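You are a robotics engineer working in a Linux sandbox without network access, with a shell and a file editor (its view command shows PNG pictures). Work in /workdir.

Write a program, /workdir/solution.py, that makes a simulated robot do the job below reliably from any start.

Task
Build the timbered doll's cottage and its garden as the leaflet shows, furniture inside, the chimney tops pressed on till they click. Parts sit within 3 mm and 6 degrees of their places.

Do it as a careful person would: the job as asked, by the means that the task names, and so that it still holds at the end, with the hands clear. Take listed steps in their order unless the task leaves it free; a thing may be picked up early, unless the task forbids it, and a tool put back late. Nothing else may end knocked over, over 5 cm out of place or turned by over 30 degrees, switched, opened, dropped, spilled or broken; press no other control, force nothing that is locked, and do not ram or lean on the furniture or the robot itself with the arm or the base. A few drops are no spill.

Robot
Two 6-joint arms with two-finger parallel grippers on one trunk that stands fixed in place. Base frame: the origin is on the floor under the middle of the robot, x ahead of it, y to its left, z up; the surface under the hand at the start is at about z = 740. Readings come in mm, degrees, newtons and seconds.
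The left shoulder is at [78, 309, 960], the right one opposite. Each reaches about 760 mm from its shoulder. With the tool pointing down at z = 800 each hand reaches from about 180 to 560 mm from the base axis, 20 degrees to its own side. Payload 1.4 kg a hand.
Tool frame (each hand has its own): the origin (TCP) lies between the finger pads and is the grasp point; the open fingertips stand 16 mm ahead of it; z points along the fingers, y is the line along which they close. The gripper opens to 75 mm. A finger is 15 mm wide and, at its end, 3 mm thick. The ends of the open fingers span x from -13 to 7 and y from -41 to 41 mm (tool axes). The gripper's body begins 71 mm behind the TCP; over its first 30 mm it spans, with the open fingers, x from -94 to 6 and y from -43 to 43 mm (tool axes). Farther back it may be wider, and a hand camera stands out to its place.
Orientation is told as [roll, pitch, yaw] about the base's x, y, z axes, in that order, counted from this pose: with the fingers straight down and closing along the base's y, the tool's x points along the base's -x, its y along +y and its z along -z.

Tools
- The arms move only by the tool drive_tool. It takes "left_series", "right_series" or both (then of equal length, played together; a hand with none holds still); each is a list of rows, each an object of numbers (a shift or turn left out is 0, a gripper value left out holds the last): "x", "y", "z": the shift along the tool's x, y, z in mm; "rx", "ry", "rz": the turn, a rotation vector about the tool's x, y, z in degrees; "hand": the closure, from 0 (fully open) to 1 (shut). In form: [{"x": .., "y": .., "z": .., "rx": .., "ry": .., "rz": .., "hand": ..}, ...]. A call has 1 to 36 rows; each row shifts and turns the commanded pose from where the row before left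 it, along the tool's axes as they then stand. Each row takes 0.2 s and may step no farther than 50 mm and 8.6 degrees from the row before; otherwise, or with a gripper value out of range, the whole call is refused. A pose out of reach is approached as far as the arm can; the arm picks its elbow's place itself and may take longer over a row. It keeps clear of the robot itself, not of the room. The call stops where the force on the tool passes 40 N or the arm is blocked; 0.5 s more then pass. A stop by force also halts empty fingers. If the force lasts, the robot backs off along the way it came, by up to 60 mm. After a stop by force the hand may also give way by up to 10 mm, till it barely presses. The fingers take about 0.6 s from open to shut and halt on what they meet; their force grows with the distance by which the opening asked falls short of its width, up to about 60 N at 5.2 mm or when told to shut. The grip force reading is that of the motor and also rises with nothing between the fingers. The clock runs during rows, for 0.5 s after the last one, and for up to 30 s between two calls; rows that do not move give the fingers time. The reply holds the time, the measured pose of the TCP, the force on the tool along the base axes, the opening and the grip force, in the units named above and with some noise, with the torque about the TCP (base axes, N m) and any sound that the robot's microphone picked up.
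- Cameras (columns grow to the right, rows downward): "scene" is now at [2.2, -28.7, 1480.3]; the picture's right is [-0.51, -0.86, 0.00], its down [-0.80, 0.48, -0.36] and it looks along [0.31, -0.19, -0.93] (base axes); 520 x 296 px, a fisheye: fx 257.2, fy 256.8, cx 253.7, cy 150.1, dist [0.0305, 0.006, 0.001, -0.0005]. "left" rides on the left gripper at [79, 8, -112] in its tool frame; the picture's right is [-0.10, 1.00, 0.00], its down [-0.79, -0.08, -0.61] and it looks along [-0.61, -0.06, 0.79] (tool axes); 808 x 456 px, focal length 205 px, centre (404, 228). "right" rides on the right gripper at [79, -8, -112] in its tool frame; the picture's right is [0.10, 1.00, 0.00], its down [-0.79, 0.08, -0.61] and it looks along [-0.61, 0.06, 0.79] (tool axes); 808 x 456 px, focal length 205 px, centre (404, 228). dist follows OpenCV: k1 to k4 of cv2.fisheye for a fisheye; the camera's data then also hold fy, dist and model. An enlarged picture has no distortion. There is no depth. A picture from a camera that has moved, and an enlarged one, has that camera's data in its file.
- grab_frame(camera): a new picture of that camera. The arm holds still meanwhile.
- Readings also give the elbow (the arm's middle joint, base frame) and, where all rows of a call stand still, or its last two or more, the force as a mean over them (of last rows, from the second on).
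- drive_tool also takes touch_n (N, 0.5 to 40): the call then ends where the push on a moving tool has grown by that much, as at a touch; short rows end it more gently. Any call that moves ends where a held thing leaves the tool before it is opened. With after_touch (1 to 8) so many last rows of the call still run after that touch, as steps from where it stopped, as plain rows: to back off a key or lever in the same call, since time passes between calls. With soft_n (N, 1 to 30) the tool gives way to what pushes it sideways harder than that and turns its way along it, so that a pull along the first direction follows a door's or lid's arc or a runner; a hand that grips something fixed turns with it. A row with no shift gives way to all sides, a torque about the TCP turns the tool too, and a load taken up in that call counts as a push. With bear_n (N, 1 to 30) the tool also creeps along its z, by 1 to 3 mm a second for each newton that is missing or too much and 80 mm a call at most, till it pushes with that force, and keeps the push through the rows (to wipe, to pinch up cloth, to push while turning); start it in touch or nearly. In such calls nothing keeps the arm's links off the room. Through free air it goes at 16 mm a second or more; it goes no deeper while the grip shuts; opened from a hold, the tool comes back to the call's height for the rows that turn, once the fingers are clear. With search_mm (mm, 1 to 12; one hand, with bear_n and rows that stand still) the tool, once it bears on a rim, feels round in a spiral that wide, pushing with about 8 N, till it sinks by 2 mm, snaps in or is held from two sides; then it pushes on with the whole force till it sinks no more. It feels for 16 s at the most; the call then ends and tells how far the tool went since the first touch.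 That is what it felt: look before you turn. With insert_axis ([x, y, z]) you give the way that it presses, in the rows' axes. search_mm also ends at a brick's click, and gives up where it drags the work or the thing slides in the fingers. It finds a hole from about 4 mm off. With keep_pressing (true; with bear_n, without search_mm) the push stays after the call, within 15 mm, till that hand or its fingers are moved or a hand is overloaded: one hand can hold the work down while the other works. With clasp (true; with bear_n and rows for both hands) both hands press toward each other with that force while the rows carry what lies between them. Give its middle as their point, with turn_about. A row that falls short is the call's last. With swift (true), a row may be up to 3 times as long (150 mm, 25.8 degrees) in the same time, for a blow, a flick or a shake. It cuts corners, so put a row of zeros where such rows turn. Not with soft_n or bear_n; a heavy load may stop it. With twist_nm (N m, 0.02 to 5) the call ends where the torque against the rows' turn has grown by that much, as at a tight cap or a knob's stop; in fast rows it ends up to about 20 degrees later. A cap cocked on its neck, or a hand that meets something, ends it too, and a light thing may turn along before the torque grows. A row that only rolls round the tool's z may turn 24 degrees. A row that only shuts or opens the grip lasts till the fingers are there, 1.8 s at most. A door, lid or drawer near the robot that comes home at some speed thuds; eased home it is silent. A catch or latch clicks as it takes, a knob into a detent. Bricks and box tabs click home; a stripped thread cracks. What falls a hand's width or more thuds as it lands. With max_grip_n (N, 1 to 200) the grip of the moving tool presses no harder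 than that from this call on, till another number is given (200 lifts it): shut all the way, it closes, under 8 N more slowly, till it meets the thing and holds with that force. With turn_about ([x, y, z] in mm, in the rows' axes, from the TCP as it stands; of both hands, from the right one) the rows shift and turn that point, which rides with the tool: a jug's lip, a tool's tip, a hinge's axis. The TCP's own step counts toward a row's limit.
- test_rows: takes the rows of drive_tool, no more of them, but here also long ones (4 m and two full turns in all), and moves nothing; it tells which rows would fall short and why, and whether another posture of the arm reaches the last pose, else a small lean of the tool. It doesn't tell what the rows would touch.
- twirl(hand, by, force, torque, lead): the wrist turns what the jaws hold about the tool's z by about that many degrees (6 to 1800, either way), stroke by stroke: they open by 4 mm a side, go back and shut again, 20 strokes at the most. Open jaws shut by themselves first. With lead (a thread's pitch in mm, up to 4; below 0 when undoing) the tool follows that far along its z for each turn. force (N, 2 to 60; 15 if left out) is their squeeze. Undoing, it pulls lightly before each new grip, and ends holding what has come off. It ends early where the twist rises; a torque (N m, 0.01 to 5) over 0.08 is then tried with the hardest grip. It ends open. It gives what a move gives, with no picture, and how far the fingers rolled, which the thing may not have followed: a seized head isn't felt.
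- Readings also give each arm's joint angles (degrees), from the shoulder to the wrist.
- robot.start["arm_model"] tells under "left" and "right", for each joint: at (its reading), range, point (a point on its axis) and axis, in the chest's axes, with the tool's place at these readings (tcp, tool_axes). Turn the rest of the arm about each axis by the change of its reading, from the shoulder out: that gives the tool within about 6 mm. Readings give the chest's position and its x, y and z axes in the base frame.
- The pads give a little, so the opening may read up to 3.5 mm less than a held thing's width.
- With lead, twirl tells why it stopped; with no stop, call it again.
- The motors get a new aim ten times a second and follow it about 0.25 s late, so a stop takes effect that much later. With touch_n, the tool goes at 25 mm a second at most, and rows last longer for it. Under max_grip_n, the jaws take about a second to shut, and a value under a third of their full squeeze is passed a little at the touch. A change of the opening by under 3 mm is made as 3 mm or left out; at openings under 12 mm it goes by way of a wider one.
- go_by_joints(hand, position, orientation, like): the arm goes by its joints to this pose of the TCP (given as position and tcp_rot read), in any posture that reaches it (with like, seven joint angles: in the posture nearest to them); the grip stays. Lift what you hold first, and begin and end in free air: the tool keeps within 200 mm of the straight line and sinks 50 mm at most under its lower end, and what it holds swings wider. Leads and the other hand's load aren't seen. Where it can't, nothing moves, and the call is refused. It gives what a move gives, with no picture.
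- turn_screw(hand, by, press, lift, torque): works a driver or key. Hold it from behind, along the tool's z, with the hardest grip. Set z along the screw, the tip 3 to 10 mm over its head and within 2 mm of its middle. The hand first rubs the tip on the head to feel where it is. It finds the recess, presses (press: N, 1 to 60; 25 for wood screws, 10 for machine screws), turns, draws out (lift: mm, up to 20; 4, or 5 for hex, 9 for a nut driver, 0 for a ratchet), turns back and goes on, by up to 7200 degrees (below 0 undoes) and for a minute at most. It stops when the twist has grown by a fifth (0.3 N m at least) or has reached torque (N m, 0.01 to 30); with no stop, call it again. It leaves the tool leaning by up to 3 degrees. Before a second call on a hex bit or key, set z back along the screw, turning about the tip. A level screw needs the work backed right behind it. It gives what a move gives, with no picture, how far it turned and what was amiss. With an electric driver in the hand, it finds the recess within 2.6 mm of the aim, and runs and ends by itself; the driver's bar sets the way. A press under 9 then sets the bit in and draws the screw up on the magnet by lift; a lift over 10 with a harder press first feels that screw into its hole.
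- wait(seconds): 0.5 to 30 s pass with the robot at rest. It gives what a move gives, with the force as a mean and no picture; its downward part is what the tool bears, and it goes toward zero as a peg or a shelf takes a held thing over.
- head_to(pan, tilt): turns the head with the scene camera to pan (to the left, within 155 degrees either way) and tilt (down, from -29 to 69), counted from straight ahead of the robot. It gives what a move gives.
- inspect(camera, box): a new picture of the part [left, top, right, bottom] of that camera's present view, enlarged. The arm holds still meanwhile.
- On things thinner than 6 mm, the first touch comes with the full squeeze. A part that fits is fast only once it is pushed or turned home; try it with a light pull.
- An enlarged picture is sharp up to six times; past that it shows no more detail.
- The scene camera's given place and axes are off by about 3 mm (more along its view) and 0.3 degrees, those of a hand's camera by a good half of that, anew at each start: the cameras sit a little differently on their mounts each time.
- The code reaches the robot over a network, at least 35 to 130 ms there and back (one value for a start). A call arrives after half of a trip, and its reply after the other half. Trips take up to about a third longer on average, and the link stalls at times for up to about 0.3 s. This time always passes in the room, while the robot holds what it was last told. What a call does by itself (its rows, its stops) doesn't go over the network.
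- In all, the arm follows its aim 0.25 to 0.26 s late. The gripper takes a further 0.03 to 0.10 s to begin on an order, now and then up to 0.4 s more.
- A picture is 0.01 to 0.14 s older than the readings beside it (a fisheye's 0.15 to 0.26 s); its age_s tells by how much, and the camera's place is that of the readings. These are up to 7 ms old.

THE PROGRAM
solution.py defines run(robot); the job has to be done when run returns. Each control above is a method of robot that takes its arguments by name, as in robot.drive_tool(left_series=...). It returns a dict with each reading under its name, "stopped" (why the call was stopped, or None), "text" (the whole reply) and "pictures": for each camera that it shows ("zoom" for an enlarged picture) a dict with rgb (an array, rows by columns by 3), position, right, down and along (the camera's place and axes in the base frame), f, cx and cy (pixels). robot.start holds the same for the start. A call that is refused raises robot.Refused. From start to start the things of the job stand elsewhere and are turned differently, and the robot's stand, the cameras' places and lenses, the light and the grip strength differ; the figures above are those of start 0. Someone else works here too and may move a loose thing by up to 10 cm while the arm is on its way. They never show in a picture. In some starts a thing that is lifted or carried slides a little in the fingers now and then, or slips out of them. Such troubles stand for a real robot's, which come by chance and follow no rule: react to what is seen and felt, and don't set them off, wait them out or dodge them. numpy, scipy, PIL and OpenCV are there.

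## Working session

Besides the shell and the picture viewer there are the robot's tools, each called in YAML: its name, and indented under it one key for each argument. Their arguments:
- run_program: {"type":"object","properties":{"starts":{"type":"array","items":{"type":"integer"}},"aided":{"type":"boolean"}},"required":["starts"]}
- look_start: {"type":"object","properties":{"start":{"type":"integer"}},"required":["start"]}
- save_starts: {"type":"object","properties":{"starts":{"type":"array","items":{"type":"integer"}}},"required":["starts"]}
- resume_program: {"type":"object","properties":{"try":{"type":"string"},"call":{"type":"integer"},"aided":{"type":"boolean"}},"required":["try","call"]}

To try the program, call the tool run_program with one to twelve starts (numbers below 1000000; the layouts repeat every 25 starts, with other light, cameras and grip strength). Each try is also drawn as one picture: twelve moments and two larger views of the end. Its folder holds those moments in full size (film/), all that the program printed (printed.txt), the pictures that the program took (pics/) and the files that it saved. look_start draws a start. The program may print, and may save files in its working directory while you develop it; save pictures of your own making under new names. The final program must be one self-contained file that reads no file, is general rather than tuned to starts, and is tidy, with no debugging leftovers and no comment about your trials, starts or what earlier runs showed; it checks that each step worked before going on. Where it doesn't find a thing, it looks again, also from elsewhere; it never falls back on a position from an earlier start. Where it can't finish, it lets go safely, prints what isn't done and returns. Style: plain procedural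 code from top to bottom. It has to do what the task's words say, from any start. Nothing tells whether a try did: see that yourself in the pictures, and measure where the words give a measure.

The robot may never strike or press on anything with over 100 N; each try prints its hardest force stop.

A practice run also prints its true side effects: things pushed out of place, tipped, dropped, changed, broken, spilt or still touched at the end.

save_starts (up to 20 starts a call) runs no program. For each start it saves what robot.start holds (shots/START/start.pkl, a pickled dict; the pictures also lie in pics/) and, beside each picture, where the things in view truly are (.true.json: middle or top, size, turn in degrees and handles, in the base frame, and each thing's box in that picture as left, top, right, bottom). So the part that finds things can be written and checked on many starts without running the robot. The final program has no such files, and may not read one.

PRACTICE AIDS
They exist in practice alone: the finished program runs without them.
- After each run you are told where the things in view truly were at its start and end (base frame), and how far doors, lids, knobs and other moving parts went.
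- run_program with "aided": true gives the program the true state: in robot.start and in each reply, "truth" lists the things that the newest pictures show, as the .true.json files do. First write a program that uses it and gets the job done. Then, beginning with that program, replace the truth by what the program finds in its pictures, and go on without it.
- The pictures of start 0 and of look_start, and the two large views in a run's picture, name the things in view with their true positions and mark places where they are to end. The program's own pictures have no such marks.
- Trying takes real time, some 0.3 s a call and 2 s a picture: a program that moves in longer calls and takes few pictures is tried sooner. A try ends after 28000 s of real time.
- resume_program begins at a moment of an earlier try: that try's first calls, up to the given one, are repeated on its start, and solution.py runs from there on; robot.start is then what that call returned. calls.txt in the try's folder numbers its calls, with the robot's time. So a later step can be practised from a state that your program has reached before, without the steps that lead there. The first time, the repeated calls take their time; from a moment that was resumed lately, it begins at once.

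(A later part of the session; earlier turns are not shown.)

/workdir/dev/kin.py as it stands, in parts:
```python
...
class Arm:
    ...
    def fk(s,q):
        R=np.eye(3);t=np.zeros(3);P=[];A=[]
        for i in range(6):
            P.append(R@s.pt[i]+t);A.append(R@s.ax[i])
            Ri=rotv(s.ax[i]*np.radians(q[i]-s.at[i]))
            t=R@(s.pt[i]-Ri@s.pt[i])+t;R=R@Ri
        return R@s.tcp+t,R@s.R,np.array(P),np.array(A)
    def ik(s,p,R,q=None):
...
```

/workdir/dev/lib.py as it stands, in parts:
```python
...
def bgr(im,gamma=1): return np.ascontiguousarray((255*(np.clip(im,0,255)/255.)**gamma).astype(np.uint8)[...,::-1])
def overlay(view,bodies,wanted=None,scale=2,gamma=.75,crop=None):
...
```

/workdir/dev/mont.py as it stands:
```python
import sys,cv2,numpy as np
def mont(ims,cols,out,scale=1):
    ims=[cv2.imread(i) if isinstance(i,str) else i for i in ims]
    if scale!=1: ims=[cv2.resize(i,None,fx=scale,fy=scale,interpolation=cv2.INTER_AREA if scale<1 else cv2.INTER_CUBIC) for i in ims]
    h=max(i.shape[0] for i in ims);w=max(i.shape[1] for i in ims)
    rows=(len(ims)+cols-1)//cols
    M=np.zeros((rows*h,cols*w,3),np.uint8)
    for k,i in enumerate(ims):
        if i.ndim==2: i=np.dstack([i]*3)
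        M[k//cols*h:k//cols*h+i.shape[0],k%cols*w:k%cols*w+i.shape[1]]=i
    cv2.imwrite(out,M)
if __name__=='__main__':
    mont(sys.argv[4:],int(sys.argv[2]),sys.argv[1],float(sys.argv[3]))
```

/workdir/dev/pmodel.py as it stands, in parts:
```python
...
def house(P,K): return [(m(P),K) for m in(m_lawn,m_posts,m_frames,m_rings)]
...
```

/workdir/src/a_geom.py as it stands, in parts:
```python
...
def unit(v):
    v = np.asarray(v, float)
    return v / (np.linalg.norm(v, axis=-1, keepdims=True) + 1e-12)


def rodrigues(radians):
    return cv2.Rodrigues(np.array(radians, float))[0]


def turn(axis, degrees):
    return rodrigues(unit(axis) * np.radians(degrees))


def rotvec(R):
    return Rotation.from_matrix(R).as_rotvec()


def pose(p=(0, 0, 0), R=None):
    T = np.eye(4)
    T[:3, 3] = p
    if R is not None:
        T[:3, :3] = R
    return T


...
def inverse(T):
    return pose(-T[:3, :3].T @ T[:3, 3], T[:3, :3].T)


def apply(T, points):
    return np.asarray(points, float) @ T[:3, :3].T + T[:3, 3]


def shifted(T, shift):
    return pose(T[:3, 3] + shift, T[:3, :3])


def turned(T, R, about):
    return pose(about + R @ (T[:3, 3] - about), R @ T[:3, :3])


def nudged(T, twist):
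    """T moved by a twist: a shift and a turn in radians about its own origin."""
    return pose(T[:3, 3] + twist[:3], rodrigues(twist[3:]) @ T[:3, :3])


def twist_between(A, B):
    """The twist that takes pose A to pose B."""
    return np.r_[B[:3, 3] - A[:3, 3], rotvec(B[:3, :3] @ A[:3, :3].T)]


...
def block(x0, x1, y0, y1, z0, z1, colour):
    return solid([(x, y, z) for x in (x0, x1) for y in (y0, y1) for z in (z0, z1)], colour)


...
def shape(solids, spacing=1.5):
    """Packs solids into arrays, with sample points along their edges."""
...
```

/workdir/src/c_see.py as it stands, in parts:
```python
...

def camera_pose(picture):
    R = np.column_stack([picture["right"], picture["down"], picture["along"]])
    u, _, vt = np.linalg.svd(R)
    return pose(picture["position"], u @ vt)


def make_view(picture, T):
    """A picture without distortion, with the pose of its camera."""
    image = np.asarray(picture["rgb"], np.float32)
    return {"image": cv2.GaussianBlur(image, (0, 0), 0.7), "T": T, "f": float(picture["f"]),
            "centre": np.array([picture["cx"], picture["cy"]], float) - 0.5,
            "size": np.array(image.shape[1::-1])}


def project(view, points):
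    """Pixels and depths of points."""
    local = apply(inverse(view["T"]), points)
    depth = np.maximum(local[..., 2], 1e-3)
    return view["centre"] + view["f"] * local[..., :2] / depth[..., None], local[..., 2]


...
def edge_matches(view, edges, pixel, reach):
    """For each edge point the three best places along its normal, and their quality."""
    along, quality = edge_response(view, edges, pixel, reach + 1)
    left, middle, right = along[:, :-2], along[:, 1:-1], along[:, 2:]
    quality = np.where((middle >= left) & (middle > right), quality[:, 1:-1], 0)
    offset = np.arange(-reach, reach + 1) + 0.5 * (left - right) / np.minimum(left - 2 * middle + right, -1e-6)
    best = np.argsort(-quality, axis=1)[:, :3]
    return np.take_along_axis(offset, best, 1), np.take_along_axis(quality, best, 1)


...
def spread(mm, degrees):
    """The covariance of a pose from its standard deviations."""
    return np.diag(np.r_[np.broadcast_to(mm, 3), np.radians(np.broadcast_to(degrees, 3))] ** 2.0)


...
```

```bash
cd /workdir; python3 - <<'E'
import re
s=open('src/c_see.py').read()
s=s.replace('''    best = np.argsort(-quality, axis=1)[:, :3]
''','''    light = edges["after"].sum(1), edges["before"].sum(1)
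    offset += BLOOM * ((light[0] - light[1]) / (light[0] + light[1]))[:, None]
    best = np.argsort(-quality, axis=1)[:, :3]
''').replace('''

def camera_pose''','''
BLOOM = 0.22  # pixels by which a bright face seems to spread into a black one


def camera_pose''',1)
open('src/c_see.py','w').write(s)
E
cat > /tmp/t3.py <<'E'
import sys; sys.path.insert(0,'/workdir/dev')
from pmodel import *
from kin import Arm,rpy2R
np.set_printoptions(precision=4)
M={}
for h in('left','right'):
    L=[]
    for s in range(20):
        st=pickle.load(open(f'shots/{s}/start.pkl','rb'))
        m=st['arm_model'][h]
        Tt=pose(np.array(m['tcp'])+[0,0,960],np.array(m['tool_axes']).T)
        Tc=inverse(Tt)@camera_pose(st['pictures'][h]);L.append(np.r_[Tc[:3,3],rotvec(Tc[:3,:3])])
        if s<3: print(st['pictures'][h]['f'],st['pictures'][h]['cx'],st['pictures']['scene']['f'],st['pictures']['scene']['dist'])
    L=np.array(L);print(h,L.mean(0),L.std(0));M[h]=pose(L.mean(0)[:3],rodrigues(L.mean(0)[3:]))
print(np.mean([np.array(pickle.load(open(f'shots/{s}/start.pkl','rb'))['arm_model']['left']['at'])[0] for s in range(2)]))
np.set_printoptions(precision=2)
D=pickle.load(open('dev/D.pkl','rb'));st=pickle.load(open('shots/5/start.pkl','rb'))
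for h in('right','left'):
    arm=Arm(st['arm_model'][h])
    for hh,rd,T0,T,cmd in D:
        if hh!=h: continue
        Tt=T0@inverse(M[h]);q,e=arm.ik(Tt[:3,3],Tt[:3,:3]);qc,e=arm.ik(*cmd,q)
        p,R,Pj,A=arm.fk(q)
        c=T0[:3,3];J=np.vstack([np.cross(A,c-Pj).T,A.T]);d=twist_between(T0,T)
        dq=np.degrees(np.linalg.solve(J,d));print(h,q.round(),dq,q-qc)
E
python3 /tmp/t3.py
```

```text
205.0 404.0 257.2 [ 0.0305  0.006   0.001  -0.0005]
205.0 404.0 257.2 [ 0.0305  0.006   0.001  -0.0005]
205.0 404.0 257.2 [ 0.0305  0.006   0.001  -0.0005]
left [  78.8606    7.8682 -112.5212   -0.4965   -0.5474    1.6015] [0.8015 0.8853 0.134  0.001  0.001  0.0007]
205.0 404.0 257.2 [ 0.0305  0.006   0.001  -0.0005]
205.0 404.0 257.2 [ 0.0305  0.006   0.001  -0.0005]
205.0 404.0 257.2 [ 0.0305  0.006   0.001  -0.0005]
right [  78.9895   -7.7208 -112.2344   -0.5335   -0.4837    1.4155] [0.3987 0.4803 0.1232 0.0009 0.001  0.0007]
-7.13
right [28. 52. 49. 78. 90. 28.] [-0.78  5.24 -9.15  6.66  1.23 -0.29] [-0.45 -0.43 -0.25 -0.07 -0.02  0.14]
right [ 37.  21. 102.  38. 104.  35.] [-1.23  2.67 -3.12  3.2   0.79 -0.92] [-0.42  0.89 -0.56  0.66 -0.51 -0.25]
right [ 54.   4. 136.   6. 128.  41.] [-2.33  2.26 -1.28  0.58 -0.07 -2.34] [-0.46  0.43 -0.58  1.02 -0.51 -0.63]
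right [33. 34. 78. 57. 91.  3.] [-0.65  3.23 -4.91  4.59  1.18 -0.53] [ 0.14 -0.99  0.8  -0.43  0.21  0.26]
right [ 36.  50.  53.  77.  90. -24.] [-1.06  4.78 -8.2   6.27  1.19 -0.6 ] [-0.34 -0.66  0.16  0.02  0.02  0.22]
right [ 38.  44.  65.  72.  90. -51.] [-1.16  4.09 -6.52  5.59  1.25 -0.68] [-0.36  0.93 -0.57  0.61  0.01  0.35]
right [ 40.  36.  78.  67.  90. -79.] [-1.35  3.54 -5.33  4.98  1.16 -0.88] [-0.32  1.04 -0.59  0.61  0.08  0.5 ]
right [ 21.  24.  99.  47.  63. -68.] [-0.44  3.44 -4.6   4.72  1.22 -0.48] [ 0.15  0.92 -0.85  1.12  0.55 -1.  ]
right [ 51.  21. 108.  35. 109. -42.] [-1.8   2.2  -2.51  2.8   0.7  -1.55] [-0.18 -0.98  0.95  0.08 -0.23 -0.26]
right [24. 43. 65. 71. 90. 64.] [-0.26  4.22 -6.91  5.58  1.42 -0.2 ] [ 0.17 -0.52  0.16 -0.48  0.33 -0.61]
right [ 36.  41.  68.  76. 109. 107.] [-0.93  3.88 -6.07  4.75  1.39 -0.52] [-0.32 -0.89  0.87 -0.65 -0.2  -0.42]
right [ 17.  20. 107.  32.  71.  17.] [-0.23  3.09 -3.86  3.89  1.11 -0.1 ] [ 0.08 -0.3   0.04  0.05  0.42  0.26]
right [ 12.   7. 115.  35.  62. -18.] [-0.14  3.19 -3.19  3.14  1.11  0.04] [ 0.07  0.64 -0.32 -0.55  0.33  0.33]
right [35. 22. 86. 59. 98. 34.] [-1.1   2.81 -3.6   3.57  0.99 -0.72] [-0.41 -1.34  1.62 -1.33 -0.23 -0.59]
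right [33. 32. 86. 49. 98. 32.] [-0.61  2.98 -4.38  4.25  1.11 -0.53] [ 0.13 -0.99  0.82  0.23  0.19  0.07]
left [ 52.  47.  59.  58. 109.  50.] [ 0.21  1.05 -1.43  1.13  2.18 -0.48] [-0.25 -0.92  1.02 -0.89 -0.43 -0.08]
left [ 67.  33.  96.  27. 134.  56.] [ 0.09  0.83 -0.39  0.28  2.03 -0.87] [-0.18  0.71  0.04 -0.06 -0.62 -0.49]
left [ 40.  37.  78.  44.  68. -46.] [ 0.15  1.26 -1.95  1.45  2.24 -0.78] [-0.01 -1.1   1.38 -1.18  0.35  0.12]
left [ 62.  53.  55.  59. 111. -31.] [-0.11  1.47 -2.33  1.41  2.13 -0.95] [-0.23 -1.32  1.55 -0.87 -0.75 -0.67]
left [37. 35. 86. 33. 79. 36.] [ 0.42  0.6  -0.66  0.77  2.29 -0.7 ] [-0.04  0.93 -0.51  0.64  0.31 -0.68]
left [ 36.  19. 102.  29.  73.   5.] [ 0.29  0.53 -0.46  0.61  2.27 -0.69] [-0.07  0.76 -0.4   0.4   0.22 -0.11]
```

```bash
cd /workdir; cat > /tmp/t4.py <<'E'
exec(open('/tmp/t3.py').read().split("np.set_printoptions(precision=2)")[0].replace("print(","(lambda *a:0)("))
np.set_printoptions(precision=2)
D=pickle.load(open('dev/D.pkl','rb'));st=pickle.load(open('shots/5/start.pkl','rb'))
def tw(p,c): return np.block([[np.eye(3),-np.cross(np.eye(3),p-c).T*0+np.cross(np.eye(3),c-p).T],[np.zeros((3,3)),np.eye(3)]])
for h in('right','left'):
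    arm=Arm(st['arm_model'][h]);rows=[]
    for hh,rd,T0,T,cmd in D:
        if hh!=h: continue
        Tt=T0@inverse(M[h]);q,e=arm.ik(Tt[:3,3],Tt[:3,:3]);qc,e=arm.ik(*cmd,q)
        p,R,Pj,A=arm.fk(q)
        c=T0[:3,3];J=np.vstack([np.cross(A,c-Pj).T,A.T]);d=twist_between(T0,T)
        ms=[(Pj[1]+Pj[2])/2,(Pj[2]+Pj[3])/2,Pj[4],Pj[5]+R[:,2]*40];mm=[1.2,1.,.6,.8];first=[1,2,3,5]
        tau=np.array([sum(m*9.81e-3*np.cross(x-Pj[j],-Z)@A[j] for x,m,f in zip(ms,mm,first) if f>=j) for j in range(6)])
        F=dict(shift=(tw(Pj[0],c)[:,:3],5),tilt=(tw(Pj[0],c)[:,3:],.01),dq=(J,.03),sag=(J*tau,.005),back=(J*np.sign(qc-q),.002),gback=(J*np.tanh(tau/.1),.003),
               mount=(np.block([[R,0*R],[0*R,R]]),np.array([1.5]*3+[.003]*3)),toolrot=(np.block([[np.cross(R.T,c-Pj[5]).T],[R]]),.02),
               sin=(np.c_[J*np.sin(np.radians(q)),J*np.cos(np.radians(q))],.01))
        rows.append((F,d))
    W=np.array([1/.3]*3+[1/.0015]*3)
    for keys in (['shift','dq'],['shift','dq','mount'],['shift','dq','sag','mount'],['shift','tilt','dq','mount'],['shift','tilt','dq','sag','mount'],['shift','tilt','dq','sag','mount','back'],['shift','tilt','dq','sag','mount','gback'],['shift','tilt','dq','sag','mount','toolrot'],['shift','tilt','dq','sag','mount','sin']):
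        A=np.array([np.hstack([F[k][0]*F[k][1] for k in keys])*W[:,None] for F,d in rows]);b=np.array([d*W for F,d in rows]);n=A.shape[2]
        def sol(m): a=A[m].reshape(-1,n);return np.linalg.solve(a.T@a+np.eye(n),a.T@b[m].ravel())
        res=np.array([(b[i]-A[i]@sol(np.arange(len(A))!=i))/W for i in range(len(A))])*[1,1,1,57.3,57.3,57.3]
        print(h,keys,np.sqrt((res**2).mean(0)))
        if len(keys) in(5,) or 'back' in keys:
            x=sol(np.ones(len(A),bool));o=0
            for k in keys: w=rows[0][0][k][0].shape[1];print('    ',k,x[o:o+w]*rows[0][0][k][1]*(1 if k=='shift' else np.array([1,1,1,57.3,57.3,57.3]) if k=='mount' else 57.3));o+=w
E
python3 /tmp/t4.py
```

```text
right ['shift', 'dq'] [0.9  0.86 0.64 0.1  0.14 0.17]
right ['shift', 'dq', 'mount'] [0.68 0.81 0.7  0.11 0.11 0.17]
right ['shift', 'dq', 'sag', 'mount'] [0.64 0.75 0.43 0.09 0.11 0.17]
right ['shift', 'tilt', 'dq', 'mount'] [0.68 0.83 0.55 0.11 0.11 0.15]
right ['shift', 'tilt', 'dq', 'sag', 'mount'] [0.63 0.78 0.39 0.09 0.11 0.15]
     shift [17.08  2.75 -2.53]
     tilt [-0.32  0.07 -0.  ]
     dq [-0.01 -0.98  1.    2.78  1.08  0.31]
     sag [ 0.    0.04 -0.13  0.59 -0.09  0.  ]
     mount [ 0.87 -0.17  0.04 -0.12 -0.06  0.01]
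right ['shift', 'tilt', 'dq', 'sag', 'mount', 'back'] [0.31 0.26 0.3  0.07 0.08 0.04]
     shift [16.92  2.25 -4.39]
     tilt [-0.11 -0.29  0.01]
     dq [ 0.07 -0.48 -0.06  2.97  1.08  0.36]
     sag [ 0.    0.05  0.03  0.53  0.39 -0.  ]
     mount [ 0.39 -0.23 -1.46 -0.09 -0.14  0.01]
     back [-0.17 -0.03  0.02 -0.01 -0.05 -0.01]
right ['shift', 'tilt', 'dq', 'sag', 'mount', 'gback'] [0.63 0.78 0.38 0.09 0.11 0.16]
right ['shift', 'tilt', 'dq', 'sag', 'mount', 'toolrot'] [0.63 0.78 0.39 0.09 0.11 0.15]
right ['shift', 'tilt', 'dq', 'sag', 'mount', 'sin'] [0.75 0.79 0.3  0.1  0.1  0.17]
left ['shift', 'dq'] [1.59 0.6  1.48 0.1  0.06 0.14]
left ['shift', 'dq', 'mount'] [0.3  0.69 1.65 0.12 0.07 0.13]
left ['shift', 'dq', 'sag', 'mount'] [0.39 0.52 1.53 0.19 0.08 0.13]
left ['shift', 'tilt', 'dq', 'mount'] [0.42 0.68 0.62 0.14 0.08 0.09]
left ['shift', 'tilt', 'dq', 'sag', 'mount'] [0.46 0.55 0.76 0.16 0.08 0.1 ]
     shift [ 3.96 -4.    0.6 ]
     tilt [ 0.65 -0.36 -0.01]
     dq [ 0.12 -0.27  0.71 -0.12  1.52 -0.53]
     sag [ 0.   -0.01 -0.01  0.33 -0.01 -0.  ]
     mount [ 1.45  1.54 -0.72 -0.04  0.04 -0.04]
left ['shift', 'tilt', 'dq', 'sag', 'mount', 'back'] [0.38 0.35 0.76 0.17 0.11 0.11]
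     shift [ 3.96 -3.81  1.31]
     tilt [ 0.66 -0.32 -0.01]
     dq [ 0.13 -0.61  0.64 -0.15  1.54 -0.52]
     sag [ 0.    0.03  0.01  0.24  0.01 -0.  ]
     mount [ 1.5   1.47 -0.67 -0.03  0.03 -0.03]
     back [ 0.   -0.05  0.02 -0.    0.02 -0.01]
left ['shift', 'tilt', 'dq', 'sag', 'mount', 'gback'] [0.47 0.54 0.76 0.16 0.08 0.1 ]
left ['shift', 'tilt', 'dq', 'sag', 'mount', 'toolrot'] [0.46 0.55 0.77 0.17 0.08 0.1 ]
left ['shift', 'tilt', 'dq', 'sag', 'mount', 'sin'] [0.41 0.4  0.56 0.1  0.07 0.14]
```

```bash
cd /workdir
cat > src/d_arm.py <<'E'
# ---------------------------------------------------------------------------
# Arms: kinematics, and learning how the true hand differs from its readings
# ---------------------------------------------------------------------------

HANDS = ("left", "right")
JOINTS = [0, 1, 3, 4, 5, 6]
# Unknowns of an arm: shift and tilt of its foot, and per joint its offset, sag and backlash,
# and the shift and turn of its camera on the mount.
FOOT, OFFSET, SAG, BACKLASH, MOUNT = (slice(k, k + 6) for k in range(0, 30, 6))
ARM_DOUBT = np.r_[[12.0] * 3, [0.012] * 3, [2.0] * 6, 0.01, 0.15, 0.15, 0.5, 0.5, 0.01,
                  0.12, 0.04, 0.04, 0.04, 0.1, 0.1, [1.7] * 3, [0.003] * 3]


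def read_pose(reply, hand):
    R = Rotation.from_euler("xyz", reply[hand + "_tcp_rot"], degrees=True).as_matrix()
    return pose(reply[hand + "_position"], R @ DOWN)


def make_arm(start, hand):
    model = start["arm_model"][hand]
    chest = np.array([0.0, 0.0, np.round(start["chest position"][2])])
    u, _, vt = np.linalg.svd(np.array(model["tool_axes"]).T)
    arm = {"hand": hand, "at": np.array(model["at"])[JOINTS], "range": np.array(model["range"])[JOINTS],
           "points": np.array(model["point"])[JOINTS] + chest, "axes": unit(np.array(model["axis"])[JOINTS]),
           "tool": pose(model["tcp"] + chest, u @ vt)}
    arm.update(q=arm["at"].copy(), aim=arm["tool"], lean=np.zeros(6), kit=np.eye(4), held=None,
               width=start[hand + "_gripper_width"], errors=np.zeros(30), doubt=np.diag(ARM_DOUBT ** 2),
               mount=inverse(arm["tool"]) @ camera_pose(start["pictures"][hand]))
    square = np.array([0, 0, 90, 90, 90, 0.0])
    arm["tool"], arm["points"], arm["axes"] = chain(arm, square)
    arm["at"] = square
    return arm


def chain(arm, q):
    """The tool's pose and the joints' points and axes at the angles q, as the robot reckons them."""
    R, t = np.eye(3), np.zeros(3)
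    points, axes = np.zeros((6, 3)), np.zeros((6, 3))
    for i, angle in enumerate(np.radians(q - arm["at"])):
        points[i], axes[i] = R @ arm["points"][i] + t, R @ arm["axes"][i]
        R = R @ rodrigues(arm["axes"][i] * angle)
        t = points[i] - R @ arm["points"][i]
    return pose(t, R) @ arm["tool"], points, axes


def jacobian(point, points, axes):
    """The twist at a point per degree of each joint."""
    return np.radians(np.vstack([np.cross(axes, point - points).T, axes.T]))


def solve_joints(arm, T):
    """Joint angles for a reckoned tool pose, elbow up, and how far the pose lies out of reach."""
    P, A = arm["points"], arm["axes"]
    whole = T @ inverse(arm["tool"])
    wrist = apply(whole, [P[5, 0], P[5, 1], P[4, 2]]) - P[0]
    azimuth = np.arctan2(wrist[1], wrist[0])
    R = rodrigues(-azimuth * Z) @ whole[:3, :3]
    pitch, swing, roll = Rotation.from_matrix(R).as_euler("YXZ")
    drop = P[3, 2] - P[4, 2]
    out = np.hypot(wrist[0], wrist[1]) + P[0, 0] + drop * np.sin(pitch) - P[1, 0]
    up = wrist[2] + P[0, 2] + drop * np.cos(pitch) - P[1, 2]
    upper, fore = np.linalg.norm(P[2] - P[1]), np.linalg.norm(P[3] - P[2])
    span = np.hypot(out, up)
    bend = np.arccos(np.clip((span ** 2 - upper ** 2 - fore ** 2) / (2 * upper * fore), -1, 1))
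    shoulder = np.arctan2(out, up) - np.arctan2(fore * np.sin(bend), upper + fore * np.cos(bend))
    elbow = bend - np.arctan2(P[3, 0] - P[2, 0], P[3, 2] - P[2, 2])
    change = [azimuth * A[0, 2], shoulder, elbow, pitch - shoulder - elbow, swing * A[4, 0], roll * A[5, 2]]
    return arm["at"] + np.degrees(change), span - upper - fore


def true_chain(arm, q, lean, errors=None):
    """The tool's true pose in the kit's frame, with the joints' points, axes and loads."""
    errors = arm["errors"] if errors is None else errors
    T, P, A = chain(arm, q)
    weights = ((1, 12, P[1:3].mean(0)), (2, 10, P[2:4].mean(0)), (3, 6, P[4]), (5, 8, P[5] + 40 * T[:3, 2]))
    load = sum(newtons / 1000 * (np.cross(centre - P, -Z) * A).sum(1) * (np.arange(6) <= link)
               for link, newtons, centre in weights)
    T, P, A = chain(arm, q + errors[OFFSET] + errors[SAG] * load - errors[BACKLASH] * lean)
    foot = arm["kit"] @ turned(pose(errors[FOOT][:3]), rodrigues(errors[FOOT][3:]), arm["points"][0])
    return foot @ T, apply(foot, P), A @ foot[:3, :3].T, load


def mount_of(arm, errors=None):
    return nudged(arm["mount"], (arm["errors"] if errors is None else errors)[MOUNT])


def camera_model(arm, q, errors):
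    """The hand camera's true pose, and its derivative by the arm's unknowns."""
    T, P, A, load = true_chain(arm, q, arm["lean"], errors)
    camera = T @ mount_of(arm, errors)
    J = jacobian(camera[:3, 3], P, A)
    K, R, O = arm["kit"][:3, :3], T[:3, :3], np.zeros((3, 3))
    foot = np.block([[K, np.cross(K.T, camera[:3, 3] - P[0]).T], [O, K]])
    return camera, np.hstack([foot, J, J * load, -J * arm["lean"], np.block([[R, O], [O, R]])])


def learn_arm(arm, q, camera, cov):
    """A Kalman step: the camera was seen to be there at the angles q."""
    errors = arm["errors"]
    for _ in range(3):
        expected, H = camera_model(arm, q, errors)
        gain = arm["doubt"] @ H.T @ np.linalg.inv(H @ arm["doubt"] @ H.T + cov)
        errors = arm["errors"] + gain @ (twist_between(expected, camera) + H @ (errors - arm["errors"]))
    arm["errors"], arm["doubt"] = errors, arm["doubt"] - gain @ H @ arm["doubt"]


def joints_for(arm, goal):
    """The readings at which the tool truly is at goal, and how far that lies out of reach."""
    errors = arm["errors"]
    foot = arm["kit"] @ turned(pose(errors[FOOT][:3]), rodrigues(errors[FOOT][3:]), arm["points"][0])
    q, beyond = solve_joints(arm, inverse(foot) @ goal)
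    return q - errors[OFFSET] - errors[SAG] * true_chain(arm, q, np.zeros(6))[3], beyond


def note_joints(arm, q):
    arm["lean"] = np.clip(arm["lean"] + np.where(np.abs(q - arm["q"]) > 0.04, q - arm["q"], 0) / 0.15, -1, 1)
    arm["q"] = q


def read_joints(arm, reply):
    """The joint angles that best agree with all readings of a reply."""
    q = np.array(reply[arm["hand"] + "_joint angles"])[JOINTS]
    T, P, A = chain(arm, q)
    weight = np.r_[[1 / 0.12] * 3, [1 / 0.0012] * 3]
    J = np.vstack([jacobian(T[:3, 3], P, A) * weight[:, None], np.eye(6) / 0.05])
    miss = np.r_[twist_between(T, read_pose(reply, arm["hand"])) * weight, np.zeros(6)]
    return q + np.linalg.lstsq(J, miss, rcond=None)[0]


def rows_through(start, poses):
    """Rows of drive_tool that take the commanded pose from start through the poses."""
    rows = []
    for goal in poses:
        distance, angle = gap(start, goal)
        count = int(max(distance / 48, angle / 8.4)) + 1
        twist = twist_between(start, goal) / count
        for _ in range(count):
            local = np.r_[twist[:3] @ start[:3, :3], np.degrees(twist[3:] @ start[:3, :3])]
            rows.append(dict(zip(("x", "y", "z", "rx", "ry", "rz"), local.tolist())))
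            start = nudged(start, twist)
    return rows
E
cat > /tmp/t5.py <<'E'
import sys; sys.path.insert(0,'/workdir/dev')
from lib import *
st=pickle.load(open('shots/5/start.pkl','rb'))
for h in HANDS:
    a=make_arm(st,h)
    for k in range(4):
        q=np.array([0,40,80,40,90,0])+np.random.uniform(-35,35,6)
        t=time.time();T=chain(a,q)[0];t1=time.time();r=solve_joints(a,T);print(r[0]-q,r[1],t1-t,time.time()-t1)
    print(read_joints(a,st)-a['q'])
E
python3 /tmp/t5.py
cat > solution.py <<'E'
import sys; sys.path.insert(0,'/workdir/dev')
from lib import *
def run(robot):
    A={h:make_arm(robot.start,h) for h in HANDS};LOG=[]
    def goq(qs,still=0):
        kw={}
        for h,q in qs.items():
            a=A[h];T=chain(a,q)[0];kw[h+'_series']=rows_through(a['aim'],[T]);a['aim']=T
        n=max(len(v) for v in kw.values())+still
        for v in kw.values(): v+=[{'x':0.}]*(n-len(v))
        r=robot.drive_tool(**kw)
        LOG.append({h:(q.copy(),read_joints(A[h],r),r[h+'_force'],r[h+'_moment'],r[h+'_joint angles']) for h,q in qs.items()})
    q={'left':solve_joints(A['left'],pose([450,200,900],turn(Y,-20)@DOWN))[0],'right':solve_joints(A['right'],pose([400,-200,900],DOWN))[0]}
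    goq(q)
    for k in range(3): goq(q)
    for sg in [1]*25+[0]*3+[-1]*40+[3]*12+[-3]*12+[0]*2:
        for h in q: q[h]=q[h]+sg*.1*np.array([.6,1,-1,1,.6,.8])
        goq(q)
    rng=np.random.default_rng(0)
    for k in range(60):
        goq({h:q[h]+rng.uniform(-1.5,1.5,6) for h in q})
    pickle.dump(LOG,open('log.pkl','wb'))
E
```

```text
[-0.01 -0.01  0.01 -0.   -0.   -0.  ] -41.55225261837242 8.916854858398438e-05 0.0007877349853515625
[-0.01 -0.01  0.01 -0.    0.   -0.01] -116.541086175105 0.00011920928955078125 0.000202178955078125
[-0.01 -0.01  0.01 -0.    0.   -0.01] -97.21660506255651 9.655952453613281e-05 0.0001437664031982422
[-0.01 -0.01  0.01 -0.   -0.   -0.01] -38.51576801852738 9.179115295410156e-05 0.00011086463928222656
[-0.    0.01 -0.04 -0.    0.03  0.  ]
[ 0.   -0.02  0.02 -0.   -0.   -0.  ] -131.34234379399746 8.440017700195312e-05 0.0001404285430908203
[ 0.   -0.02  0.02 -0.    0.    0.  ] -160.41281103363272 9.107589721679688e-05 0.00011301040649414062
[ 0.   -0.02  0.02 -0.    0.    0.  ] -112.19269833674147 9.036064147949219e-05 0.00011897087097167969
[ 0.   -0.02  0.02 -0.01  0.    0.  ] -86.23329976544389 8.797645568847656e-05 9.989738464355469e-05
[-0.   -0.01  0.01 -0.01 -0.04 -0.02]
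```

run_program:
  starts: [5]

```text
start 5: the program ran to its end; ended at 132 s after 158 calls; force stops 0; side effects: none; picture: runs/009_start5/film.png
truly, at the start (base frame, mm): long wall panel middle [478.0, 152.0, 778.0], turned -90.0 degrees; red door panel middle [426.0, 240.0, 778.0], turned -90.0 degrees; side wall panel middle [374.0, 120.0, 778.0], turned -90.0 degrees; window panel middle [374.0, 240.0, 778.0], turned -90.0 degrees; side wall panel middle [426.0, 120.0, 778.0], turned -90.0 degrees; window panel middle [322.0, 102.0, 778.0], turned -90.0 degrees; brick fireplace middle [425.0, 192.0, 772.0], turned -99.0 degrees; stair flight middle [463.0, 276.0, 773.0], turned -37.0 degrees; loft floor middle [233.0, 110.0, 763.0], turned 76.0 degrees; gable panel middle [318.0, -295.0, 774.0], turned -90.0 degrees; gable panel middle [370.0, -295.0, 774.0], turned -90.0 degrees; attic cot middle [387.0, -447.0, 757.0], turned 106.0 degrees; slate roof middle [450.0, -330.0, 788.0], turned -90.0 degrees; chimney stack middle [271.0, -416.0, 764.0], turned -54.0 degrees; picket fence middle [288.0, -25.0, 763.0], turned -90.0 degrees; picket fence middle [288.0, -135.0, 763.0], turned -90.0 degrees
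truly, at the end (base frame, mm): long wall panel middle [478.0, 152.0, 778.0], turned -90.0 degrees; red door panel middle [426.0, 240.0, 778.0], turned -90.0 degrees; side wall panel middle [374.0, 120.0, 778.0], turned -90.0 degrees; window panel middle [374.0, 240.0, 778.0], turned -90.0 degrees; side wall panel middle [426.0, 120.0, 778.0], turned -90.0 degrees; window panel middle [322.0, 102.0, 778.0], turned -90.0 degrees; brick fireplace middle [425.0, 192.0, 772.0], turned -99.0 degrees; stair flight middle [463.0, 276.0, 773.0], turned -37.0 degrees; loft floor middle [233.0, 110.0, 763.0], turned 76.0 degrees; gable panel middle [318.0, -295.0, 774.0], turned -90.0 degrees; gable panel middle [370.0, -295.0, 774.0], turned -90.0 degrees; attic cot middle [387.0, -447.0, 757.0], turned 106.0 degrees; slate roof middle [450.0, -330.0, 788.0], turned -90.0 degrees; chimney stack middle [271.0, -416.0, 764.0], turned -54.0 degrees; picket fence middle [288.0, -25.0, 763.0], turned -90.0 degrees; picket fence middle [288.0, -135.0, 763.0], turned -90.0 degrees
```

```bash
cd /workdir; python3 -c "import matplotlib; print(matplotlib.__version__)"; cat > /tmp/p.py <<'E'
import pickle,numpy as np,cv2,glob
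L=pickle.load(open(sorted(glob.glob('runs/*/log.pkl'))[-1],'rb'))
im=np.full((6*160,1400,3),255,np.uint8)
for c,h in enumerate(('left','right')):
    qc=np.array([l[h][0] for l in L]);q=np.array([l[h][1] for l in L])
    for j in range(6):
        m=qc[:,j].mean()
        for arr,col in((qc,(0,0,255)),(q,(0,0,0))):
            pts=np.c_[c*700+np.arange(98)*7,j*160+80-(arr[:98,j]-qc[0,j])*26].astype(np.int32)
            cv2.polylines(im,[pts],False,col,1,cv2.LINE_AA)
        # play model on random part
        best=[]
        for f in np.arange(0,2,.02):
            for b in np.arange(-1,1,.02):
                pred=np.clip(q[97:-1,j],qc[98:,j]+b-f,qc[98:,j]+b+f);best.append((np.std(pred-q[98:,j])+abs(np.mean(pred-q[98:,j])),f,b))
        print(h,j,np.round(min(best),3))
cv2.imwrite('v/a.png',im)
E
python3 /tmp/p.py
```

```text
left 0 [0.102 0.22  0.02 ]
left 1 [0.088 0.82  0.08 ]
left 2 [0.167 0.58  0.14 ]
left 3 [ 0.164  0.46  -0.02 ]
left 4 [ 0.106  0.38  -0.08 ]
left 5 [ 0.128  0.3   -0.04 ]
right 0 [0.121 0.3   0.04 ]
right 1 [0.148 0.8   0.22 ]
right 2 [ 0.217  0.44  -0.26 ]
right 3 [0.157 0.36  0.24 ]
right 4 [0.119 0.3   0.   ]
right 5 [0.148 0.28  0.1  ]Traceback (most recent call last):
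  File "<string>", line 1, in <module>
    import matplotlib; print(matplotlib.__version__)
    ^^^^^^^^^^^^^^^^^
ModuleNotFoundError: No module named 'matplotlib'
```

View /workdir/v/a.png

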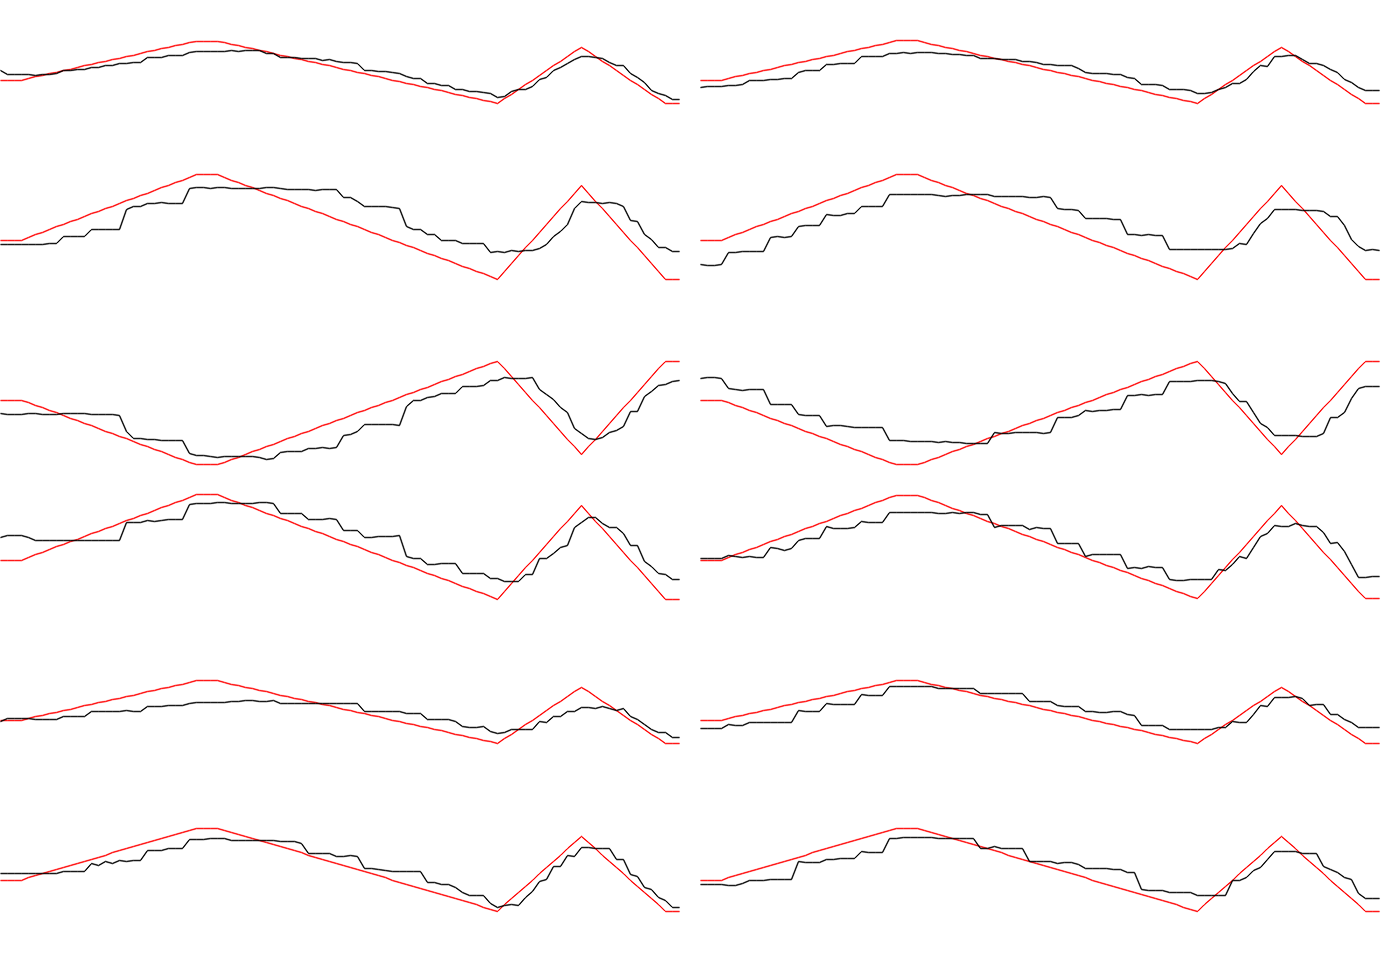

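```bash
cd /workdir; cat > solution.py <<'E'
import sys; sys.path.insert(0,'/workdir/dev')
from lib import *
def run(robot):
    A={h:make_arm(robot.start,h) for h in HANDS};OUT=open('out.txt','w')
    def goq(qs):
        kw={}
        for h,path in qs.items():
            a=A[h];Ts=[chain(a,q)[0] for q in path];kw[h+'_series']=rows_through(a['aim'],Ts);a['aim']=Ts[-1]
        n=max(len(v) for v in kw.values())
        for v in kw.values(): v+=[{'x':0.}]*(n-len(v))
        r=robot.drive_tool(**kw)
        return {h:read_joints(A[h],r) for h in qs}
    q0={'left':solve_joints(A['left'],pose([450,200,900],turn(Y,-20)@DOWN))[0],'right':solve_joints(A['right'],pose([400,-200,900],DOWN))[0]}
    goq({h:[q0[h]] for h in q0})
    rng=np.random.default_rng(0)
    d=np.array([1,-2,1,1,1,1.]);f=np.array([.3,.8,-.6,.5,.4,.35])
    pats={'step1':[1.2*d,1.2*d,1.2*d,0*d],'ramp3':[1.2*d*k for k in(1,1,1,.66,.33,0)],'ramp8':[1.2*d*k for k in[1,1]+list(np.linspace(1,0,9))],
      'ease':[1.2*d*k for k in(1,1,1,.6,.35,.2,.1,.05,0,0)],
      'dith1':[f*3*k*(-1)**i for i,k in enumerate(np.linspace(1,0,14))],
      'dith2':[f*2.5*k*(-1)**(i//2) for i,k in enumerate(np.linspace(1,0,20))],
      'dith3':[f*4*k*(-1)**i for i,k in enumerate(np.linspace(1,0,26))]}
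    for name,pat in pats.items():
        E={h:[] for h in q0}
        for k in range(10):
            t={h:q0[h]+rng.uniform(-.4,.4,6) for h in q0}
            got=goq({h:[t[h]+p for p in pat] for h in q0})
            for h in q0: E[h].append(np.r_[got[h]-t[h],chain(A[h],got[h])[0][:3,3]-chain(A[h],t[h])[0][:3,3]])
        for h in q0: print(name,h,np.mean(E[h],0),np.std(E[h],0),file=OUT)
E
```

```text
(no output)
```

run_program:
  starts: [5]

```text
start 5: the program ran to its end; ended at 228 s after 71 calls; force stops 0; side effects: none; picture: runs/010_start5/film.png
truly, at the start (base frame, mm): long wall panel middle [478.0, 152.0, 778.0], turned -90.0 degrees; red door panel middle [426.0, 240.0, 778.0], turned -90.0 degrees; side wall panel middle [374.0, 120.0, 778.0], turned -90.0 degrees; window panel middle [374.0, 240.0, 778.0], turned -90.0 degrees; side wall panel middle [426.0, 120.0, 778.0], turned -90.0 degrees; window panel middle [322.0, 102.0, 778.0], turned -90.0 degrees; brick fireplace middle [425.0, 192.0, 772.0], turned -99.0 degrees; stair flight middle [463.0, 276.0, 773.0], turned -37.0 degrees; loft floor middle [233.0, 110.0, 763.0], turned 76.0 degrees; gable panel middle [318.0, -295.0, 774.0], turned -90.0 degrees; gable panel middle [370.0, -295.0, 774.0], turned -90.0 degrees; attic cot middle [387.0, -447.0, 757.0], turned 106.0 degrees; slate roof middle [450.0, -330.0, 788.0], turned -90.0 degrees; chimney stack middle [271.0, -416.0, 764.0], turned -54.0 degrees; picket fence middle [288.0, -25.0, 763.0], turned -90.0 degrees; picket fence middle [288.0, -135.0, 763.0], turned -90.0 degrees
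truly, at the end (base frame, mm): long wall panel middle [478.0, 152.0, 778.0], turned -90.0 degrees; red door panel middle [426.0, 240.0, 778.0], turned -90.0 degrees; side wall panel middle [374.0, 120.0, 778.0], turned -90.0 degrees; window panel middle [374.0, 240.0, 778.0], turned -90.0 degrees; side wall panel middle [426.0, 120.0, 778.0], turned -90.0 degrees; window panel middle [322.0, 102.0, 778.0], turned -90.0 degrees; brick fireplace middle [425.0, 192.0, 772.0], turned -99.0 degrees; stair flight middle [463.0, 276.0, 773.0], turned -37.0 degrees; loft floor middle [233.0, 110.0, 763.0], turned 76.0 degrees; gable panel middle [318.0, -295.0, 774.0], turned -90.0 degrees; gable panel middle [370.0, -295.0, 774.0], turned -90.0 degrees; attic cot middle [387.0, -447.0, 757.0], turned 106.0 degrees; slate roof middle [450.0, -330.0, 788.0], turned -90.0 degrees; chimney stack middle [271.0, -416.0, 764.0], turned -54.0 degrees; picket fence middle [288.0, -25.0, 763.0], turned -90.0 degrees; picket fence middle [288.0, -135.0, 763.0], turned -90.0 degrees
```

```bash
cd /workdir; cat $(ls -d runs/* | tail -1)/out.txt
```

```text
step1 left [ 0.31 -0.85  0.64  0.24  0.27  0.31 -3.78 -0.69  2.34] [0.1  0.17 0.23 0.2  0.09 0.17 0.97 0.79 1.02]
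step1 right [ 0.4  -0.87  0.52  0.34  0.23  0.32 -3.58  1.15  3.39] [0.07 0.1  0.19 0.08 0.12 0.07 0.92 0.32 0.49]
ramp3 left [ 0.23 -0.7   0.7   0.26  0.26  0.3  -4.19 -0.01  1.02] [0.08 0.15 0.2  0.18 0.15 0.15 0.49 0.34 0.71]
ramp3 right [ 0.32 -0.75  0.57  0.32  0.39  0.34 -3.62  0.19  2.49] [0.04 0.17 0.15 0.12 0.08 0.15 0.39 0.26 0.49]
ramp8 left [ 0.15 -0.42  0.34  0.55  0.39  0.25 -3.54  0.89  0.77] [0.05 0.11 0.26 0.18 0.1  0.1  0.89 0.42 0.49]
ramp8 right [ 0.24 -0.67  0.8   0.12  0.43  0.34 -3.81 -0.5   1.08] [0.07 0.13 0.17 0.17 0.12 0.12 0.38 0.37 0.55]
ease left [ 0.06 -0.48  0.17  0.68  0.49  0.22 -2.91  1.62  1.95] [0.08 0.07 0.16 0.14 0.14 0.14 0.72 0.56 0.42]
ease right [ 0.28 -0.57  0.69  0.1   0.3   0.38 -3.48  0.25  0.85] [0.08 0.15 0.14 0.13 0.1  0.11 0.5  0.4  0.55]
dith1 left [-0.18  0.19 -0.32  0.24 -0.   -0.22  0.79  1.29  0.11] [0.08 0.09 0.11 0.09 0.09 0.08 0.45 0.44 0.32]
dith1 right [ 0.13  0.23  0.25 -0.25 -0.07  0.03 -0.71  0.86 -2.38] [0.06 0.06 0.09 0.08 0.07 0.08 0.27 0.36 0.26]
dith2 left [-0.22  0.32 -0.49  0.48 -0.06 -0.16  0.58  1.39 -0.03] [0.03 0.11 0.18 0.13 0.07 0.1  0.48 0.27 0.39]
dith2 right [ 0.13  0.33 -0.03  0.01 -0.17  0.13 -0.58  1.27 -1.79] [0.03 0.11 0.19 0.13 0.08 0.09 0.42 0.24 0.56]
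dith3 left [-0.13  0.37 -0.7   0.55  0.03 -0.25  1.25  0.88  0.63] [0.04 0.06 0.08 0.11 0.08 0.1  0.54 0.25 0.36]
dith3 right [ 0.04  0.33 -0.01 -0.01 -0.23 -0.06 -0.51  0.8  -1.84] [0.06 0.11 0.12 0.11 0.07 0.08 0.45 0.38 0.56]
```

```bash
cd /workdir
cat >> dev/lib.py <<'E'
def ortho(views,z,x0,x1,y0,y1,s=2.,grid=50):
    xs=np.arange(x1,x0,-1/s);ys=np.arange(y1,y0,-1/s)
    G=np.stack(np.broadcast_arrays(xs[:,None],ys[None,:],z),-1);out=np.zeros(G.shape,np.float32);best=np.zeros(G.shape[:2])
    for v in views:
        px,d=project(v,G);m=np.minimum(px,v['size']-1-px).min(-1);im=cv2.remap(v['image'],px.astype(np.float32),None,cv2.INTER_LINEAR)
        k=(m>best)&(d>0);out[k]=im[k];best[k]=m[k]
    im=bgr(out,.8)
    if grid:
        for x in range(int(x0//grid+1)*grid,int(x1),grid): cv2.putText(im,str(x),(0,int((x1-x)*s)+4),0,.4,(255,0,0));cv2.line(im,(35,int((x1-x)*s)),(45,int((x1-x)*s)),(255,0,0))
        for y in range(int(y0//grid+1)*grid,int(y1),grid): cv2.putText(im,str(y),(int((y1-y)*s)-10,10),0,.4,(255,0,0));cv2.line(im,(int((y1-y)*s),14),(int((y1-y)*s),24),(255,0,0))
        for x in range(int(x0//grid+1)*grid,int(x1),grid):
            for y in range(int(y0//grid+1)*grid,int(y1),grid): cv2.drawMarker(im,(int((y1-y)*s),int((x1-x)*s)),(255,0,0),0,5)
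    return im
E
cat > /tmp/t1.py <<'E'
import sys; sys.path.insert(0,'/workdir/dev')
from pmodel import *
PP=pickle.load(open('runs/008_start5/pics.pkl','rb'))
K=np.eye(4);P=pickle.load(open('dev/P.pkl','rb'));B=house(P,K)
T0=shifted(camera_pose(PP[3]['pic']),[-448,80,-749]);v=make_view(PP[3]['pic'],T0)
T,C,f=fit([v],B,range(4),T0,spread(3,.3),True,search=20);print(f,twist_between(T0,T))
V=[make_view(p['pic'],T) for p in PP[1:7]]
cv2.imwrite('v/a.png',ortho(V,0,-300,110,-450,450,1.7))
E
python3 /tmp/t1.py
```

```text
0.8470522803114572 [ 1.49 -0.29  1.21 -0.01  0.   -0.  ]
```

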